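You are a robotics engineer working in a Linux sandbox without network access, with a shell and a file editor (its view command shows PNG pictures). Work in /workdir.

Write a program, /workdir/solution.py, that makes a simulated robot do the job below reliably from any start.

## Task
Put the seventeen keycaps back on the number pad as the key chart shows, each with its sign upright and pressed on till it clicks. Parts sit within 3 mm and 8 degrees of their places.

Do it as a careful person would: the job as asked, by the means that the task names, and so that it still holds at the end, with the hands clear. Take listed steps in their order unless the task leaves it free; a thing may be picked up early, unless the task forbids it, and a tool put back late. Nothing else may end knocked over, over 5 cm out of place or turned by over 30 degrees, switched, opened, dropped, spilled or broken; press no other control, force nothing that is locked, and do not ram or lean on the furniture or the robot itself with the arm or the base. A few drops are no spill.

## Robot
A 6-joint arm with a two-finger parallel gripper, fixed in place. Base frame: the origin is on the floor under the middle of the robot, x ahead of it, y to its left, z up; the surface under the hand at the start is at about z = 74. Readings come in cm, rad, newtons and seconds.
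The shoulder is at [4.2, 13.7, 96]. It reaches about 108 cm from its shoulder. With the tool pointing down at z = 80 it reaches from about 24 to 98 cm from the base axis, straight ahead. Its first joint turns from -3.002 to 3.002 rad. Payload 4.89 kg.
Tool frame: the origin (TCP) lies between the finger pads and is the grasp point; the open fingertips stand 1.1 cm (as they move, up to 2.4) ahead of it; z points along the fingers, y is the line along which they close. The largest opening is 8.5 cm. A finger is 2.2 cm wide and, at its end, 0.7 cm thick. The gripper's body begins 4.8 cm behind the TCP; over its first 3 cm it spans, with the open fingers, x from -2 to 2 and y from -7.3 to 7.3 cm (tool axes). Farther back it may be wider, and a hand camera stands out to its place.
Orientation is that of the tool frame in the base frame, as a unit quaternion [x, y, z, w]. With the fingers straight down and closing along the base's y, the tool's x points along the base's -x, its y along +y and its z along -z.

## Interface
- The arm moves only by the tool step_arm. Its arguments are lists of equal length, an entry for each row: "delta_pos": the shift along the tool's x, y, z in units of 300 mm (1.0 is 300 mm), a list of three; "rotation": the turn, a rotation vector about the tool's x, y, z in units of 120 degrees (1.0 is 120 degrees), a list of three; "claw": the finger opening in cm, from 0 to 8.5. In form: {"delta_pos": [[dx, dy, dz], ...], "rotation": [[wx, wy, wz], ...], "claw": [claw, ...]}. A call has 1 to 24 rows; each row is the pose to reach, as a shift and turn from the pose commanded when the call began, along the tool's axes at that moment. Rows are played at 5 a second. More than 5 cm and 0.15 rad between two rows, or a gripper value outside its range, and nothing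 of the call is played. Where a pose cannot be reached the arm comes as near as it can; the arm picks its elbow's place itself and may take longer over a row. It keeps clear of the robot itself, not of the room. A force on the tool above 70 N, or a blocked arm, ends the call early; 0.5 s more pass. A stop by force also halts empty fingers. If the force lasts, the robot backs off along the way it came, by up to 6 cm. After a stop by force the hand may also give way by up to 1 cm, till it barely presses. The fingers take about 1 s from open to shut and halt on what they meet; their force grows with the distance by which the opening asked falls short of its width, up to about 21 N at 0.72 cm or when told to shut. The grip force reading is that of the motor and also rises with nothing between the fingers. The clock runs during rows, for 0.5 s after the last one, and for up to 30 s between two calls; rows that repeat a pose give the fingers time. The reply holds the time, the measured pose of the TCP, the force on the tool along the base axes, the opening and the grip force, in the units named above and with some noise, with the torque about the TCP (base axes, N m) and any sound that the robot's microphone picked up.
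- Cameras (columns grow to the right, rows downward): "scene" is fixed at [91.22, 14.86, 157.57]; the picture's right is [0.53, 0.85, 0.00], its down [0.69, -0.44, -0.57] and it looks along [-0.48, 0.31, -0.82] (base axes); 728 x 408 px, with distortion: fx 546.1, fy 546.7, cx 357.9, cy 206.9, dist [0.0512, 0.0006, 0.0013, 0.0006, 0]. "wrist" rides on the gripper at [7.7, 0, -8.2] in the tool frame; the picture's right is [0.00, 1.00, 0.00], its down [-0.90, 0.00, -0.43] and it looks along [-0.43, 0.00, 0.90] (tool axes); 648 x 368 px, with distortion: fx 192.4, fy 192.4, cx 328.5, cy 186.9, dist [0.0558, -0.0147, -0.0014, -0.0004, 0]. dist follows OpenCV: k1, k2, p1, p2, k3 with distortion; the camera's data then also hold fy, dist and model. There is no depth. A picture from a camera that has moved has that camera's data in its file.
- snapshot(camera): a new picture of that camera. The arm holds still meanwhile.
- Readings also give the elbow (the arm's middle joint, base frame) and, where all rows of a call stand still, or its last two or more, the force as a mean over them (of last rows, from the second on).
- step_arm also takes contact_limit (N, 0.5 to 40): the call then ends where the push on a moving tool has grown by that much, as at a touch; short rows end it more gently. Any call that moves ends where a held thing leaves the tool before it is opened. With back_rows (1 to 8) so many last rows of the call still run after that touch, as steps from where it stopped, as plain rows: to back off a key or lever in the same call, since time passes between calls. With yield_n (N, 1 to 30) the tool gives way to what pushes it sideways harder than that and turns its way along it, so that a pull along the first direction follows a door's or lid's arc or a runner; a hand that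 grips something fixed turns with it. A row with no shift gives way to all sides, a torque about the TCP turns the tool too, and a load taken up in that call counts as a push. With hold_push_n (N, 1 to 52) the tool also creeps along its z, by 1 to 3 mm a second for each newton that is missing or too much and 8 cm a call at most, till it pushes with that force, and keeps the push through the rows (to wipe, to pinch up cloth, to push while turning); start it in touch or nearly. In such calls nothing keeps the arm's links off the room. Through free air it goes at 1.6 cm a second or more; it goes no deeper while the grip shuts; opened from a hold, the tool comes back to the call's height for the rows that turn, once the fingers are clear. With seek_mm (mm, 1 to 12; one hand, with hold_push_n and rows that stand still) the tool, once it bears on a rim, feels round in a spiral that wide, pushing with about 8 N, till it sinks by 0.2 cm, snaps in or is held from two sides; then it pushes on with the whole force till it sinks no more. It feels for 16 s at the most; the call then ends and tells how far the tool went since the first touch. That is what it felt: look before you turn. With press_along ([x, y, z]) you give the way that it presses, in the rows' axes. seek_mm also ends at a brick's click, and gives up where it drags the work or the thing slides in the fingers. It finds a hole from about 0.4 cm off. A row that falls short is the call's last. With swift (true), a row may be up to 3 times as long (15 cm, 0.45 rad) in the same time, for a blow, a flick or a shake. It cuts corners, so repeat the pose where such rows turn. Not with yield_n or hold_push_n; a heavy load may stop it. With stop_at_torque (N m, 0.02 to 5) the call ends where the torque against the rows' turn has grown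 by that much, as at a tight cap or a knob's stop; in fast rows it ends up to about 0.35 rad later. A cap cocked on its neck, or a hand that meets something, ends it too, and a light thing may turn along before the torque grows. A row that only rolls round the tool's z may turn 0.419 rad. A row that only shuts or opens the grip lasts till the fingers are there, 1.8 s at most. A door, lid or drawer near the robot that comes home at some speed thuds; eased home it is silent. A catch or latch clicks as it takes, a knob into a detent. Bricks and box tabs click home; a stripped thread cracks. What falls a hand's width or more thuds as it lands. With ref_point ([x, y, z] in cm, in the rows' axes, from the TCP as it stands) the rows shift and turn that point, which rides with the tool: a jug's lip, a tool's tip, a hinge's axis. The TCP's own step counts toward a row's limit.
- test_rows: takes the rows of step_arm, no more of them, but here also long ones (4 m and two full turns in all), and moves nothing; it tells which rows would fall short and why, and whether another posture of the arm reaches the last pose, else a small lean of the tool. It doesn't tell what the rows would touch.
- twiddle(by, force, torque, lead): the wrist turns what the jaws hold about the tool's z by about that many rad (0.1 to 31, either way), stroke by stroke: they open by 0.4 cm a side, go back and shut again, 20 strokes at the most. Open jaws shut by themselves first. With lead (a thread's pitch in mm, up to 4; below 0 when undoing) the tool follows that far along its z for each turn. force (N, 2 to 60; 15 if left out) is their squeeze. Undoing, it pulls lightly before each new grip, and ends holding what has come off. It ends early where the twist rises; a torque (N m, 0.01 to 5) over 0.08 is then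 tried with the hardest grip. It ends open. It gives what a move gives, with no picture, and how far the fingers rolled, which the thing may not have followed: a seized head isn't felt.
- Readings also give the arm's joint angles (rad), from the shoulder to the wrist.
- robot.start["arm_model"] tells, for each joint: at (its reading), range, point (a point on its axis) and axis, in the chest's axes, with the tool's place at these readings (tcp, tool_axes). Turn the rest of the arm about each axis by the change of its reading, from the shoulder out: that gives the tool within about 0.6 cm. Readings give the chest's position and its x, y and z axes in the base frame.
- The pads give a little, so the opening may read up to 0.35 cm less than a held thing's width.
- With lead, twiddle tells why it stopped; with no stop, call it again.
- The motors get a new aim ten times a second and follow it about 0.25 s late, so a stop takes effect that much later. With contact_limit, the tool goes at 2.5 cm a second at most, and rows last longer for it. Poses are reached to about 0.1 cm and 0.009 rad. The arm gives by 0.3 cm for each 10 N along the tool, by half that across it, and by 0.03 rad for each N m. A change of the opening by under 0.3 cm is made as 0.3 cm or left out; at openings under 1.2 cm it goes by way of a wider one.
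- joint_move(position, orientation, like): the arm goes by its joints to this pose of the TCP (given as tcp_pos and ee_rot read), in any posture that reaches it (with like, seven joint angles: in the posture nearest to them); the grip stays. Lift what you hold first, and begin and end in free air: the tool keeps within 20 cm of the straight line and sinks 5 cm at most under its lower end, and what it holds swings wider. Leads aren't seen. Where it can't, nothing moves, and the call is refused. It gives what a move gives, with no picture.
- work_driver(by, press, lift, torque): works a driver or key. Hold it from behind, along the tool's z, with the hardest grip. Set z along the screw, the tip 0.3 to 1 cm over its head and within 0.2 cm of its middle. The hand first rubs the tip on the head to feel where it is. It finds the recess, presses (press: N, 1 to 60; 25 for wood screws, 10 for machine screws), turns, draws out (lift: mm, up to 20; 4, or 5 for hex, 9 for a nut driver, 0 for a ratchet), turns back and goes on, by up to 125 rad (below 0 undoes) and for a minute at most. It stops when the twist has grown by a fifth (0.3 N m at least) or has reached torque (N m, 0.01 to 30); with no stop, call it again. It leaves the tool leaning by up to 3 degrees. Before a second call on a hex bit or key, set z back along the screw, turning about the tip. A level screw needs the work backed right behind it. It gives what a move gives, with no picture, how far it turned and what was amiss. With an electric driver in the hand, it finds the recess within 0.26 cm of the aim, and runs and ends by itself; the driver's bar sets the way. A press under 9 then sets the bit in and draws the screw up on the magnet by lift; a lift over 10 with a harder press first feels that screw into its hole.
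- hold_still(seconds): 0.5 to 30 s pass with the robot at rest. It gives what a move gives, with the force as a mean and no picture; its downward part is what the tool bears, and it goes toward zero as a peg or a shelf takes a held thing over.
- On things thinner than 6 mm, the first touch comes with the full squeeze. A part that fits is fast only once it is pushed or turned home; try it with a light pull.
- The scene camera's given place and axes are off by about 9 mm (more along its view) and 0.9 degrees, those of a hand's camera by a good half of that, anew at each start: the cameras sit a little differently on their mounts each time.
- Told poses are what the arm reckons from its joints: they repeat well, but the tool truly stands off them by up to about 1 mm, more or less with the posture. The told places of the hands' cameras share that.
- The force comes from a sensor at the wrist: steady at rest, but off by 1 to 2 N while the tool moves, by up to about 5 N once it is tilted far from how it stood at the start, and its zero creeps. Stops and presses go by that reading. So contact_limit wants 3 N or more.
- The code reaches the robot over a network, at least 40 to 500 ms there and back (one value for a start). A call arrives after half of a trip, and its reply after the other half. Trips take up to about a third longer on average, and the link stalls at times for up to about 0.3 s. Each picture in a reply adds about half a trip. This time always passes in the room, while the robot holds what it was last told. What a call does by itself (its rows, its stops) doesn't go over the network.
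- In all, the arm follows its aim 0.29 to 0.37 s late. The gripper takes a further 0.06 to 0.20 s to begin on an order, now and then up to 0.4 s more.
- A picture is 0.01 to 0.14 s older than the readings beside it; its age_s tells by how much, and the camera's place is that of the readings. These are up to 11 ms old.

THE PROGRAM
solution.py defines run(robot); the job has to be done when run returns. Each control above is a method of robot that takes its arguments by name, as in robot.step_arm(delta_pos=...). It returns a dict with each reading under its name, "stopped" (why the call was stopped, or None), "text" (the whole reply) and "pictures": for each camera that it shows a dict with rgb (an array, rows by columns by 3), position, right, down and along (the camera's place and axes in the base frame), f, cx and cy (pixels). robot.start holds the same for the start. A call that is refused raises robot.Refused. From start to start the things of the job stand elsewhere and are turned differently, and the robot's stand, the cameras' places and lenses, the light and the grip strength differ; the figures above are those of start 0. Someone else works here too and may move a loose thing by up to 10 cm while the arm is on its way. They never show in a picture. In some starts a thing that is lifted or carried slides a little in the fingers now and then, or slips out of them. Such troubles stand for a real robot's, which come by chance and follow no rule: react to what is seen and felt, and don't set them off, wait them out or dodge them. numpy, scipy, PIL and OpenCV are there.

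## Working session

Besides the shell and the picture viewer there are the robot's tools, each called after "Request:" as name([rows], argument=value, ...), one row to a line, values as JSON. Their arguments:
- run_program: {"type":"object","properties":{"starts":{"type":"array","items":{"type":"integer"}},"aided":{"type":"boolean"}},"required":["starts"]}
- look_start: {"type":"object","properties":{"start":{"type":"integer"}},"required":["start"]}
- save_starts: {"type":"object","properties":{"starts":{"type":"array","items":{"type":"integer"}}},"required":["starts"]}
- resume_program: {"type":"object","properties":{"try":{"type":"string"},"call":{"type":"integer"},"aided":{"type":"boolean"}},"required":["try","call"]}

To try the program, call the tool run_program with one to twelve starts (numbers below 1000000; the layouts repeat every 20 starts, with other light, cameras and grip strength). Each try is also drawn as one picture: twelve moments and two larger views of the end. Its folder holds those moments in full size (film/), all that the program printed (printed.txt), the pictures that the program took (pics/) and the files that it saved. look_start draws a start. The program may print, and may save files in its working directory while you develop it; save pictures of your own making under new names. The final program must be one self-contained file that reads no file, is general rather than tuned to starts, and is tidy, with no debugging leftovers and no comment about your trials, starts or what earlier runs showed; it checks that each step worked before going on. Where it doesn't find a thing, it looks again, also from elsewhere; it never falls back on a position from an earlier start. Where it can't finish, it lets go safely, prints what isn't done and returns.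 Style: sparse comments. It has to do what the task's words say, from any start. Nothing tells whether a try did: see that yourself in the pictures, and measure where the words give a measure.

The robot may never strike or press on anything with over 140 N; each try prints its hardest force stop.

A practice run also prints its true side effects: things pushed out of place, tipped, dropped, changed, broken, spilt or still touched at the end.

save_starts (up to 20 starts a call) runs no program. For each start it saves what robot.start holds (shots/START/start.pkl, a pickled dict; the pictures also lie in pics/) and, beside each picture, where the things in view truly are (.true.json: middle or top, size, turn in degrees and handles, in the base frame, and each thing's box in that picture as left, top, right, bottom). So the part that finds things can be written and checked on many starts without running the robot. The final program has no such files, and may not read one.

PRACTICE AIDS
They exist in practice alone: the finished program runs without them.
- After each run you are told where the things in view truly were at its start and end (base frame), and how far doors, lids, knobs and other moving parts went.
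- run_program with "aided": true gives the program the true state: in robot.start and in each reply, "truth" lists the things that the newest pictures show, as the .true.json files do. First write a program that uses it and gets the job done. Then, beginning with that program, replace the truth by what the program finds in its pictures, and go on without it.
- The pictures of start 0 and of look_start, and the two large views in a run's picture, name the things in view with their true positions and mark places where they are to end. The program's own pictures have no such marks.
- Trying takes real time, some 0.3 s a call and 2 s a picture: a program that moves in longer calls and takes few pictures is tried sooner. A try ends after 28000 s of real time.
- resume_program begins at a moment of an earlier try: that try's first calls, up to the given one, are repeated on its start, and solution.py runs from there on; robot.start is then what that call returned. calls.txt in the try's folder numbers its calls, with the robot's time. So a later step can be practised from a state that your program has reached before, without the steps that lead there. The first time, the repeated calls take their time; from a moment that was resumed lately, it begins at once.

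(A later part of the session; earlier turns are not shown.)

```bash
cd /workdir && cat src/f_caps.py src/f_shape.py
```

```text
SIGNS = [np.pad(sign[::-1], 14) / np.float32(255) for sign in np.hsplit(
    cv2.imdecode(np.frombuffer(base64.b64decode(SIGN_STRIP), np.uint8), cv2.IMREAD_GRAYSCALE), len(KEYS))]
CAP_HEIGHT = 1.15
TAPER = 0.1
HALF = np.array([(1.85, 0.9) if key == "0" else (0.9, 1.85) if key in ("+", "Enter") else (0.9, 0.9) for key in KEYS])
FACE = HALF - TAPER
BARRED = [key in ("/", "*", "-", "8", "+", "4", "5", "6", "2", "Enter") for key in KEYS]


class Cap:
    """A keycap: p is the middle of its top, and R's columns point right, up its sign and out of it."""

    def __init__(self, key, p, R, score=0.0):
        self.key, self.p, self.R, self.score = key, p, R, score
        self.sights = 0

    @property
    def tilt(self):
        return math.acos(np.clip(self.R[2, 2], -1, 1))

    @property
    def yaw(self):
        x = turn(-tilt_of(self.R[:, 2])) @ self.R[:, 0]
        return math.atan2(x[1], x[0])

    @property
    def middle(self):
        return self.p - CAP_HEIGHT / 2 * self.R[:, 2]

    def outline(self):
        grid = box(np.linspace(-1, 1, 5), np.linspace(-1, 1, 5), (-1,))
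        return self.p + np.vstack([grid * [*HALF[self.key], CAP_HEIGHT], grid * [*FACE[self.key], 0]]) @ self.R.T

    def block(self):
        return Block(self.middle, self.R, [*(HALF[self.key] - TAPER / 2), CAP_HEIGHT / 2])


def ink_at(sign, u, v):
    shape = u.shape
    u, v = (np.float32(w * 20 + 27.5).reshape(1, -1) for w in (u, v))
    return cv2.remap(sign, u, v, cv2.INTER_LINEAR).reshape(shape + sign.shape[2:])


LEVEL = [np.eye(3)]
NEAR_LEVEL = LEVEL + [turn(0.4 * heading(a * math.pi / 4)) for a in range(8)]


class SignBank:
    """Every sign at every turn, for a rough match against a flat patch of a picture."""

    TURNS = np.arange(36) * math.pi / 18

    def __init__(self):
        v, u = np.mgrid[-7:8, -7:8] / 10
        self.disc = np.hypot(u, v) < 0.73
        u, v = u[self.disc], v[self.disc]
        self.weight = np.float32(np.clip((0.85 - np.hypot(u, v)) / 0.3, 0, 1))
        self.trend = np.float32(np.linalg.qr(np.c_[u * 0 + 1, u, v, (u * u + v * v) ** 2] * self.weight[:, None])[0])
        self.bank = np.array([self.normalise(np.array([
            -ink_at(blur(sign, 1.3), u * math.cos(a) + v * math.sin(a), v * math.cos(a) - u * math.sin(a))
            for a in self.TURNS]), 0.0) for sign in SIGNS])

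    def normalise(self, patches, noise):
        patches = patches * self.weight
        patches -= patches @ self.trend @ self.trend.T
        return patches / np.sqrt((patches ** 2).sum(1, keepdims=True) + np.float32(noise))

    def guesses(self, view, p, reach, planes, keys):
        """The best rough poses near p, two for each sign, the best first."""
        level = level_grid((0, 0), round(reach, 1) + 0.7, 0.1, 0.0)
        planes = [R for R in planes if R[:, 2] @ unit(view.p - p) > 0.35]
        bank, tops, places, caps = self.bank[list(keys)].reshape(-1, self.disc.sum()), [], [], []
        for R in planes:
            grid = p + level @ R.T
            patch = np.log(view.sample(view.grey, grid) + 30)
            windows = np.lib.stride_tricks.sliding_window_view(patch, (15, 15))[..., self.disc]
            middles = grid[7:-7, 7:-7].reshape(-1, 3)
            scores = bank @ self.normalise(windows.reshape(len(middles), -1), 0.03).T * view.sees(middles)
            tops.append(scores.max(1).reshape(len(keys), -1))
            places.append(middles[scores.argmax(1)].reshape(len(keys), -1, 3))
        for i, key in enumerate(keys if planes else []):
            scores = np.array([top[i] for top in tops])
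            for _ in range(2):
                plane, a = np.unravel_index(scores.argmax(), scores.shape)
                ray = places[plane][i, a] - view.p
                caps.append(Cap(key, view.p + ray * (p[2] - view.p[2]) / ray[2], planes[plane] @ spin(self.TURNS[a]), scores[plane, a]))
                scores[:, abs(wrap(self.TURNS - self.TURNS[a])) < 0.8] = -1
        return sorted(caps, key=lambda cap: -cap.score)


BANK = SignBank()


class Patch:
    """The pixels of one cap's top in one view, and how well a pose explains them."""

    def __init__(self, view, cap, softness):
        self.view, self.half, self.usable = view, FACE[cap.key], False
        x, y = self.half + 0.1
        outline = view.project(cap.p + box((-x, x), (-y, y), (0,)) @ cap.R.T)
        low = np.clip(outline.min(0), 1, view.grey.shape[::-1]).astype(int)
        high = np.clip(outline.max(0) + 1, 1, np.array(view.grey.shape[::-1]) - 1).astype(int)
        pixels = np.mgrid[low[0]:max(low[0], high[0]), low[1]:max(low[1], high[1])].reshape(2, -1).T
        if not 30 < len(pixels) < 9000 or cap.R[:, 2] @ (view.p - cap.p) < 0.25 * np.linalg.norm(view.p - cap.p):
            return
        self.rays = view.rays(pixels)
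        u, v, _ = self.hits(cap)
        keep = (abs(u) < x) & (abs(v) < y) & (view.clear[pixels[:, 1], pixels[:, 0]] > 0)
        self.rays, self.values = self.rays[keep], view.grey[pixels[keep, 1], pixels[keep, 0]]
        scale = (view.project(cap.p + 0.5 * cap.R.T[:2]) - view.project(cap.p - 0.5 * cap.R.T[:2])).T
        self.area = abs(np.linalg.det(scale))
        self.usable = ((abs(u) < 0.6) & (abs(v) < 0.6) & keep).sum() > max(30, 1.15 * self.area)
        if not self.usable:
            return
        spread = softness ** 2 * np.linalg.inv(scale.T @ scale)
        self.edge_width = np.tile(np.sqrt(np.diag(spread) + 0.02 ** 2), 2) / 0.85
        offsets = np.stack(np.mgrid[-9:10, -9:10][::-1], -1) / 20
        kernel = np.exp(-0.5 * (offsets @ np.linalg.inv(spread + 1e-4 * np.eye(2)) * offsets).sum(-1))
        ink = cv2.filter2D(SIGNS[cap.key], -1, np.float32(kernel / kernel.sum()))
        self.ink = np.dstack([ink, *np.gradient(ink, 0.05)[::-1]])

    def hits(self, cap):
        eye, rays = (self.view.p - cap.p) @ cap.R, self.rays @ cap.R
        slope = rays[:, :2] / np.minimum(rays[:, 2:], -1e-3)
        return *(eye[:2] - eye[2] * slope).T, slope

    def terms(self, u, v):
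        """What the shades of a top are made of: a step at each edge, a smooth trend and the sign."""
        ink = ink_at(self.ink, u, v)
        beyond = np.tanh((np.c_[u, v, -u, -v] - np.tile(self.half, 2)) / self.edge_width)
        return np.c_[u * 0 + 1, beyond + 1, u, v, u * u, u * v, v * v, ink[:, 0]], beyond, ink[:, 1:]

    @staticmethod
    def regress(basis, values):
        normal = basis.T @ basis + 1e-3 * np.diag(([1e-6] + [1] * 9 + [0.01])[:basis.shape[1]])
        shades = np.linalg.solve(normal, basis.T @ values)
        return shades, values - basis @ shades

    def linearise(self, cap):
        """The residuals and their change with the pose."""
        u, v, slope = self.hits(cap)
        basis, beyond, ink_slope = self.terms(u, v)
        weight = np.prod(0.65 - 0.35 * beyond, 1)[:, None]
        shades, residual = self.regress(basis * weight, self.values * weight[:, 0])
        steep = (1 - beyond ** 2) / self.edge_width * shades[1:5]
        du, dv = ((shades[-1] * ink_slope + steep[:, :2] - steep[:, 2:]) * weight).T
        depth = du * slope[:, 0] + dv * slope[:, 1]
        change = self.regress(basis * weight, np.c_[-du, -dv, depth, depth * v, -depth * u, du * v - dv * u])[1]
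        noise = math.sqrt(residual @ residual / len(residual) + 0.3) * 2
        return residual / noise, change / noise

    def likeness(self, cap):
        """The share of the top's pattern that the sign explains, less what speaks against it."""
        u, v, _ = self.hits(cap)
        weight = np.clip((0.75 - np.maximum(abs(u), abs(v))) / 0.12, 0, 1)
        basis, values = self.terms(u, v)[0] * weight[:, None], self.values * weight
        (shades, residual), plain = self.regress(basis, values), self.regress(basis[:, :-1], values)[1]
        share = 1 - residual @ residual / (plain @ plain + 1e-6)
        return share * np.clip(-shades[-1] / (0.25 * abs(shades[0]) + 1), 0, 1) - self.oddness(cap)

    def oddness(self, cap):
        """How far the colours and the size are from those of this key."""
        def colours(u, v):
            return np.log(self.view.sample(self.view.rgb, cap.p + box(u, v, (0,))[None] @ cap.R.T)[0] + 8)

        def ramp(value, low, high):
            return float(np.clip((value - low) / (high - low), 0, 1))

        top = np.median(colours((-0.55, -0.45, 0.45, 0.55), (-0.25, -0.15, 0.35, 0.5)), 0)
        green, blue = top[1:] - top[0]
        not_orange = ramp(green, -0.36, -0.24) + ramp(blue, -0.6, -0.4)
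        not_pale = ramp(green, -0.25, -0.35) + ramp(green, 0.1, 0.22) + ramp(blue, -0.45, -0.7) + ramp(blue, 0.2, 0.35)
        odd = not_orange if KEYS[cap.key] == "Enter" else not_pale
        bar = colours((-0.2, -0.1, 0, 0.1, 0.2), (-0.52, -0.47, -0.42)).mean(0) - top
        odd += 0.08 * (ramp(bar[2] - bar[0], 0.06, 0.0) if BARRED[cap.key] else ramp(bar[2] - bar[0], 0.03, 0.09))
        across = (-0.4, 0, 0.4)
        for half, ends in zip(self.half, ([colours((x,), across) for x in (-1.3, 1.3)], [colours(across, (y,)) for y in (-1.3, 1.3)])):
            step = max(np.abs(np.median(end, 0) - top).max() for end in ends)
            odd += 0.3 * ramp(step, 0.15, 0.4) if half > 1 else 0.1 * ramp(step, 0.12, 0.06) * (cap.p[2] < TABLE_Z + 3)
        return odd


def fit_cap(start, views, z_slack=0.4, tilt_slack=0.3):
    """Refines a cap's pose on the views; the slacks tell how far its height and tilt may be off."""
    cap = Cap(start.key, start.p.copy(), start.R.copy())
    for softness in (1.35, 0.7):
        patches = [patch for patch in (Patch(view, cap, softness) for view in views) if patch.usable]
        if not patches:
            return Cap(start.key, start.p, start.R)
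        for _ in range(5):
            residuals, changes = zip(*(patch.linearise(cap) for patch in patches))
            prior = np.zeros((3, 6))
            prior[0, :3] = cap.R[2] / z_slack
            prior[1, 3] = prior[2, 4] = 1 / tilt_slack
            wanted = np.r_[(start.p[2] - cap.p[2]) / z_slack, tilt_of(start.R[:, 2] @ cap.R)[:2] / tilt_slack]
            J = np.vstack(changes + (prior,))
            step = np.linalg.solve(J.T @ J + np.diag([4.0, 4, 4, 2, 2, 2]), J.T @ np.concatenate(residuals + (wanted,)))
            step /= max(1.0, np.abs(step).max() / 0.15)
            cap.p, cap.R = cap.p + cap.R @ step[:3], cap.R @ turn(step[3:])
            if np.abs(step).max() < 0.01:
                break
    cap.score = float(np.average([patch.likeness(cap) for patch in patches], weights=[patch.area for patch in patches]))
    cap.sights = len(patches)
    return cap


def read_cap(p, views, keys, reach, z_slack=0.4):
    """The readings of a cap near p, one for each likely key, the best first."""
    seeing = sorted((view for view in views if view.sees(p)), key=lambda view: -unit(view.p - p)[2])[:2]
    guesses = [BANK.guesses(view, p, reach, NEAR_LEVEL, keys) for view in seeing]
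    if not guesses:
        return []
    starts = [guess for guess in guesses[0][:8] if guess.score > 0.45]
    for guess in starts if len(seeing) == 2 else []:
        for other in [other for other in guesses[1] if other.key == guess.key and other.score > 0.45]:
            rays = np.c_[guess.p - seeing[0].p, seeing[1].p - other.p]
            lengths, miss = np.linalg.lstsq(rays, seeing[1].p - seeing[0].p, rcond=None)[:2]
            if len(miss) and miss[0] < 0.06 and abs(lengths - 1).max() < 0.25 and other.R[:, 1] @ guess.R[:, 1] > 0:
                guess.p = seeing[0].p + lengths[0] * rays[:, 0]
                break
    fits = [fit_cap(start, views, z_slack) for start in starts]
    best = max(fits, key=lambda cap: cap.score * min(cap.sights, 2), default=None)
    if best and best.score > 0.5:
        likely = dict.fromkeys([best.key] + [guess.key for guess in guesses[0][:10]])
        fits += [fit_cap(Cap(key, best.p, best.R), views, z_slack) for key in likely]
    by_key = {cap.key: cap for cap in sorted(fits, key=lambda cap: cap.score) if cap.sights >= len(seeing)}
    return sorted(by_key.values(), key=lambda cap: -cap.score)


def ground_under(view, z, step):
    """A grid on a level under the camera, and where the picture shows it well."""
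    height = view.p[2] - z
    grid = level_grid(view.p + 0.8 * height * view.R[:, 2], min(1.35 * height, 32), step, z)
    return grid, np.uint8(view.sees(grid) & (np.linalg.norm(grid - view.p, axis=-1) < 1.75 * height))


def cornerness(xx, xy, yy, sigma):
    xx, xy, yy = blur(xx, sigma), blur(xy, sigma), blur(yy, sigma)
    return np.maximum(xx + yy - np.hypot(xx - yy, 2 * xy), 0)


def lumps(view, z):
    """Places on a level where a picture shows corners at a keycap's scale."""
    grid, seen = ground_under(view, z, 0.125)
    shade = blur(np.log(view.sample(view.grey, grid) + 25), 0.6)
    dx, dy = (slope * cv2.erode(seen, np.ones((5, 5))) for slope in np.gradient(shade))
    corner = np.sqrt(cornerness(dx * dx, dx * dy, dy * dy, 5) / 2) * cv2.erode(seen, np.ones((9, 9)))
    return [grid[at] for at in peaks(np.float32(corner), 12, 0.012)]


def blobs(view, z):
    """Things of a keycap's size and colour that lie by themselves, with their strength."""
    def ring(image):
        return np.array([np.roll(image, np.rint(10 * heading(a * math.pi / 8)[:2]).astype(int), (0, 1)) for a in range(16)])

    grid, seen = ground_under(view, z, 0.25)
    colour = np.log(blur(view.sample(view.rgb, grid), 0.8) + 12)
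    around, hidden = ring(colour), ring(seen) == 0
    contrast = np.sort(np.maximum(abs(around - colour).max(-1), hidden), 0)[:2].mean(0) * (hidden.sum(0) < 8)
    green, blue = colour[..., 1] - colour[..., 0], colour[..., 2] - colour[..., 0]
    pale, orange = (abs(green + 0.07) < 0.2) & (abs(blue + 0.13) < 0.35), (green < -0.33) & (blue < green - 0.3)
    light = colour[..., 0] > np.median(around[..., 0], 0) - 0.8
    body = blur(np.float32(np.minimum(contrast / 0.22, 1) * (pale | orange) * light * seen), 2)
    dy, dx = np.gradient(colour, axis=(0, 1)) * cv2.erode(seen, np.ones((3, 3)))[..., None]
    xx, xy, yy = ((a * b).sum(-1) / ((dx * dx + dy * dy).sum(-1) + 0.01) for a, b in ((dx, dx), (dx, dy), (dy, dy)))
    corner, clutter = cornerness(xx, xy, yy, 3.5), ring(blur(xx + yy, 1.0)).mean(0)
    strength = np.float32(body * corner / (corner + clutter + 0.05))
    return [(strength[at], grid[at]) for at in peaks(strength, 6, 0.12)]


class Body:
    """Points along the edges of a cap and inside its walls, about its middle."""

    def __init__(self, key):
        signs = np.array([(1, 1), (-1, 1), (-1, -1), (1, -1)])
        foot, top = (np.c_[signs * half, np.full(4, z * CAP_HEIGHT / 2)] for half, z in ((HALF[key], -1), (FACE[key], 1)))
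        walls = [unit(np.cross(foot[i] - foot[i - 1], top[i] - foot[i])) for i in range(4)]
        rows = []
        for i in range(4):
            for a, b, faces in ((foot[i - 1], foot[i], (walls[i], -UP)), (top[i - 1], top[i], (walls[i], UP)),
                                (foot[i], top[i], (walls[i], walls[(i + 1) % 4]))):
                count = round(np.linalg.norm(b - a) / 0.38)
                rows += [(a + (b - a) * (n + 0.5) / count, unit(b - a), *faces) for n in range(count)]
            ends = (foot + top) / 2
            count = round(np.linalg.norm(ends[i] - ends[i - 1]) / 0.45)
            rows += [(ends[i - 1] + (ends[i] - ends[i - 1]) * n / count, 0 * UP, walls[i], walls[i]) for n in range(1, count)]
        self.parts = np.float32(rows).transpose(1, 0, 2)
        self.inner = ~self.parts[1].any(-1)
        steps = np.arange(0, math.pi, 0.2)
        spins = steps if HALF[key].max() > 1 else steps[:8]
        self.turns = np.float32([turn(tilt * heading(a)) @ spin(angle) for tilt in np.linspace(0, math.pi, 14)
                                 for a in np.linspace(0, 2 * math.pi, 1 + round(28 * math.sin(tilt)), endpoint=False)
                                 for angle in spins])


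class Glimpse:
    """The edges round a place in one view, as a camera that faced the place would see them."""

    STEP, SIZE = 0.06, 90

    def __init__(self, view, place):
        self.distance = np.linalg.norm(view.p - place)
        self.axes = np.float32(turn(tilt_of(unit(view.p - place))))
        grid = place + level_grid((0, 0), self.SIZE * self.STEP, self.STEP, 0.0) @ self.axes.T
        colour = blur(np.log(view.sample(view.rgb, grid) + 25), 1.0)
        dy, dx = np.gradient(colour, axis=(0, 1))
        across = [np.linalg.norm(dy * math.cos(a) - dx * math.sin(a), axis=-1) for a in np.arange(8) * math.pi / 8]
        edges = [np.maximum(across[i] - across[i - 4], 0) for i in range(8)] + [np.max(across, 0)]
        edges = np.float32([edge ** 2 / (edge ** 2 + 0.025 ** 2) * (0.3 + 0.7 * edge / cv2.dilate(edge + 1e-6, np.ones((15, 15))))
                            for edge in edges]) * view.sees(grid)
        self.sharp, self.soft = edges, np.float32([blur(edge, 2.0) for edge in edges])

    def pixels(self, points):
        flat = points[..., :2] * (self.distance / self.STEP / (self.distance - points[..., 2:]))
        return np.clip(np.rint(flat).astype(int) + self.SIZE, 0, 2 * self.SIZE)

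    def template(self, body, p, R):
        """For each pose: where the body's points appear, which layer of edges they want, and their weights."""
        points, along, *faces = body.parts[:, None] @ (R.transpose(0, 2, 1) @ self.axes)
        points = points + (p @ self.axes)[:, None]
        sight = np.float32([0, 0, 1]) - points / self.distance
        facing = np.maximum(*((face * sight).sum(-1) for face in faces))
        along = along[..., :2] - along[..., 2:] * sight[..., :2]
        layer = np.where(body.inner, 8, np.rint(np.arctan2(along[..., 1], along[..., 0]) * 8 / math.pi).astype(int) % 8)
        weight = np.where(body.inner, -2 * np.maximum(facing - 0.3, 0), np.linalg.norm(along, axis=-1) * (facing > 0))
        return self.pixels(points), layer, weight / np.maximum(weight, 0).sum(1, keepdims=True)

    def scores(self, body, p, R, edges):
        pixels, layer, weight = self.template(body, p, R)
        return (edges[layer, pixels[..., 1], pixels[..., 0]] * weight).sum(1)

    def sweep(self, body, places):
        """Rough scores of all the body's turns at all these places."""
        pixels, layer, weight = self.template(body, np.zeros((1, 3), np.float32), body.turns)
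        reach = 48
        windows = np.lib.stride_tricks.sliding_window_view(self.soft, (2 * reach + 1,) * 2, (1, 2))[..., ::3, ::3]
        u, v = np.clip((self.pixels(places @ self.axes) - self.SIZE + reach + 1) // 3, 0, 2 * reach // 3).T
        corners = np.clip(pixels - reach, 0, 2 * (self.SIZE - reach))
        return np.array([np.tensordot(w, windows[k, at[:, 1], at[:, 0]], 1)[v, u] for at, k, w in zip(corners, layer, np.float32(weight))])


def fit_body(key, place, views, room):
    """The pose near a place at which a cap's edges are best seen; room(points) is their gap to known things."""
    body, glimpses, random = Body(key), [Glimpse(view, place) for view in views], np.random.default_rng(0)
    places = np.float32(box(*[np.arange(-2, 2.1, 0.2)] * 3))
    places = places[(np.linalg.norm(places, axis=1) < 2.3) & (room(place + places) > 0.35)]
    if not len(places):
        return []
    rough = sum(glimpse.sweep(body, places) for glimpse in glimpses)

    def climb(p, R, steps, layer):
        for step in steps:
            moves = np.float32(random.normal(0, step, (120, 6)) * (np.arange(120) > 0)[:, None])
            ps, Rs = p + moves[:, :3], np.float32(Rotation.from_rotvec(moves[:, 3:]).as_matrix() @ R)
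            scores = np.mean([glimpse.scores(body, ps, Rs, getattr(glimpse, layer)) for glimpse in glimpses], 0)
            mean = moves[np.argsort(-scores)[:6]].mean(0)
            p, R = p + mean[:3], turn(mean[3:]) @ R
        overlap = max(0.0, -0.1 - room(place + p + body.parts[0] @ R.T).min())
        return np.sort(scores)[-3] - 0.5 * overlap, p, R

    fits = [climb(places[rough[i].argmax()], body.turns[i], (0.09, 0.07, 0.05), "soft") for i in np.argsort(-rough.max(1))[:30]]
    fits = [climb(p, R @ flip, (0.05, 0.04, 0.03, 0.02, 0.015, 0.01), "sharp")
            for _, p, R in sorted(fits, key=lambda fit: -fit[0])[:6] for flip in (np.eye(3), np.diag([1.0, -1.0, -1.0]))]
    return [Cap(key, place + p + CAP_HEIGHT / 2 * R[:, 2], R, score) for score, p, R in sorted(fits, key=lambda fit: -fit[0])]
```

```bash
cd /workdir && cat dev/t37.py && cat dev/rl.py && cat dev/build.sh && cat dev/ed.py && ls dev
```

```text
exec(open('/workdir/dev/rl.py').read())
import re
C=[];n=0
for d in sorted(glob.glob('/workdir/runs/01[2345]_start*')):
    L=open(d+'/trace.txt').read().split('\n'); V=[];tr=None
    for i,l in enumerate(L):
        if l.startswith('  examine  '): V=[]; lead=l
        if m:=re.match(r'    v(\d+) truth (\w+) keycap \[(.*?)\] (\S+) (\S+)',l): V.append(int(m[1])); tr=(m[2],np.array(eval('['+m[3]+']')),float(m[5]))
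        if (m:=re.match(r'  examine-> <(.*?) \[(.*?)\] tilt (\S+) ',l)) and V and NAMES[KEYS.index(m[1])]==tr[0]:
            n+=1; p=np.array(m[2].split(),float)
            C.append((os.path.basename(d),V,KEYS.index(m[1]),p,float(m[3]),tr))
            if abs(float(m[3])-tr[2])>7: print(d[-11:],V,m[1],p,m[3],tr[1:])
print(n,sum(c[4]>0 for c in C)); pickle.dump(C,open('/workdir/dev/exam.pkl','wb'))
r=Run('018_start109'); T=[]
for I,P in (((115,116),[-3.2,60.2,75.2]),((119,120),[2,64.1,75.5])):
    V=[r.view(i) for i in I]; c=read_cap(np.array(P),V,[1],1.3)[0]; lv=fit_cap(Cap(1,c.p,spin(c.yaw)),V,0.4,0.001); fr=fit_cap(lv,V)
    print(show(c),c.p,show(lv),lv.p,show(fr),[v.p-P for v in V])
    T+=[overlay(v,np.array(P),x,50,4) for v in V for x in (c,lv)]
sheet(T,4)
import pickle, glob, json, time, sys, os
exec(''.join(open(f).read() for f in sorted(glob.glob('/workdir/src/*.py'))))
np.set_printoptions(precision=3,suppress=True,linewidth=170)
NAMES='lock slash star minus seven eight nine plus four five six one two three enter zero dot'.split()
class Run:
    def __init__(s,name):
        s.dir='/workdir/runs/'+name; s.meta=pickle.load(open(s.dir+'/views.pkl','rb'))
        s.mount=s.meta[-1]['mount']; s.files=sorted(glob.glob(s.dir+'/pics/*_wrist.png'),key=lambda f:int(os.path.basename(f).split('_')[0]))[1:]
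    def view(s,i):
        m=s.meta[i]; f=s.files[i][:-4]
        pic=json.load(open(f+'.json')); pic['rgb']=cv2.imread(f+'.png')[...,::-1]
        v=View(pic,m['p'],s.mount); v.hide_gripper(m['p'],m['R'],m['width']); return v
    def truth(s,i,key):
        for t in s.meta[i]['truth'] or []:
            if t['name'].startswith(NAMES[key]): return t
def crop(v,p,size=70,z=4,cap=None,mask=False):
    u=np.round(v.project(p)); im=v.rgb.copy()
    if mask: im[v.clear==0]+=[40,0,0]
    im=cv2.getRectSubPix(im,(size,size),(float(u[0]),float(u[1])))
    im=np.uint8(np.clip(cv2.resize(im,None,fx=z,fy=z,interpolation=cv2.INTER_CUBIC),0,255)).copy()
    if cap is not None:
        o=(v.project(cap.corners()[[4,5,7,6]])-u+size/2)*z-.5
        cv2.polylines(im,[np.int32(o)],True,(255,0,0),1)
    return im
def sheet(tiles,n,name='a'):
    tiles=list(tiles); tiles+= [tiles[0]*0]*(-len(tiles)%n)
    cv2.imwrite('/workdir/v/%s.png'%name,np.vstack([np.hstack(tiles[i:i+n]) for i in range(0,len(tiles),n)])[...,::-1])
def overlay(v,p,cap,size=56,z=4):
    u=np.round(v.project(p)); im=crop(v,p,size,z)
    if cap is not None:
        b=Body(cap.key); pts=cap.middle+b.parts[0]@cap.R.T
        vis=np.maximum(*[((f@cap.R.T)*(v.p-pts)).sum(1) for f in b.parts[2:]])>0
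        for q,top in zip(pts[vis&~b.inner],b.parts[0][vis&~b.inner,2]>0.56):
            o=(v.project(q)-u+size/2)*z-.5; cv2.circle(im,(int(o[0]),int(o[1])),1,(255,255,0) if top else (255,0,0),-1)
    return im
def show(c): return '<%s mid %s tilt %.0f dir %.0f s %.3f>'%((KEYS+['u','uw'])[c.key],np.round(c.middle,2),np.degrees(c.tilt),np.degrees(np.arctan2(c.R[1,2],c.R[0,2])),c.score)
#!/bin/bash
cd /workdir
cat src/*.py > solution.py
if [ "$1" != final ]; then echo "FLAGS, EXTRA_TRACE = '$1', '$2'.split()" >> solution.py; cat dev/z_debug.py >> solution.py; fi
python3 -c "import solution" && wc -l solution.py
def sub(f,a,b):
    f='/workdir/'+f; s=open(f).read(); assert s.count(a)==1,(f,a,s.count(a)); open(f,'w').write(s.replace(a,b))
def cut(f,a,b,new=''):
    f='/workdir/'+f; s=open(f).read(); i=s.index(a); j=s.index(b,i) if b else len(s); open(f,'w').write(s[:i]+new+s[j:])
ba1.py
base.py
blobset.pkl
brief.py
build.sh
cam.py
circ.py
ed.py
ex.py
exam.pkl
lib.py
mkatlas.py
mkresume.py
rl.py
show.py
t1.py
t10.py
t11.py
t12.py
t13.py
t14.py
t15.py
t16.py
t17.py
t18.py
t19.py
t2.py
t20.py
t21.py
t22.py
t23.py
t24.py
t25.py
t26.py
t27.py
t28.py
t29.py
t3.py
t30.py
t31.py
t32.py
t33.py
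t34.py
t35.py
t36.py
t37.py
t4.py
t5.py
t6.py
t7.py
t8.py
t9.py
top.py
z_debug.py
```

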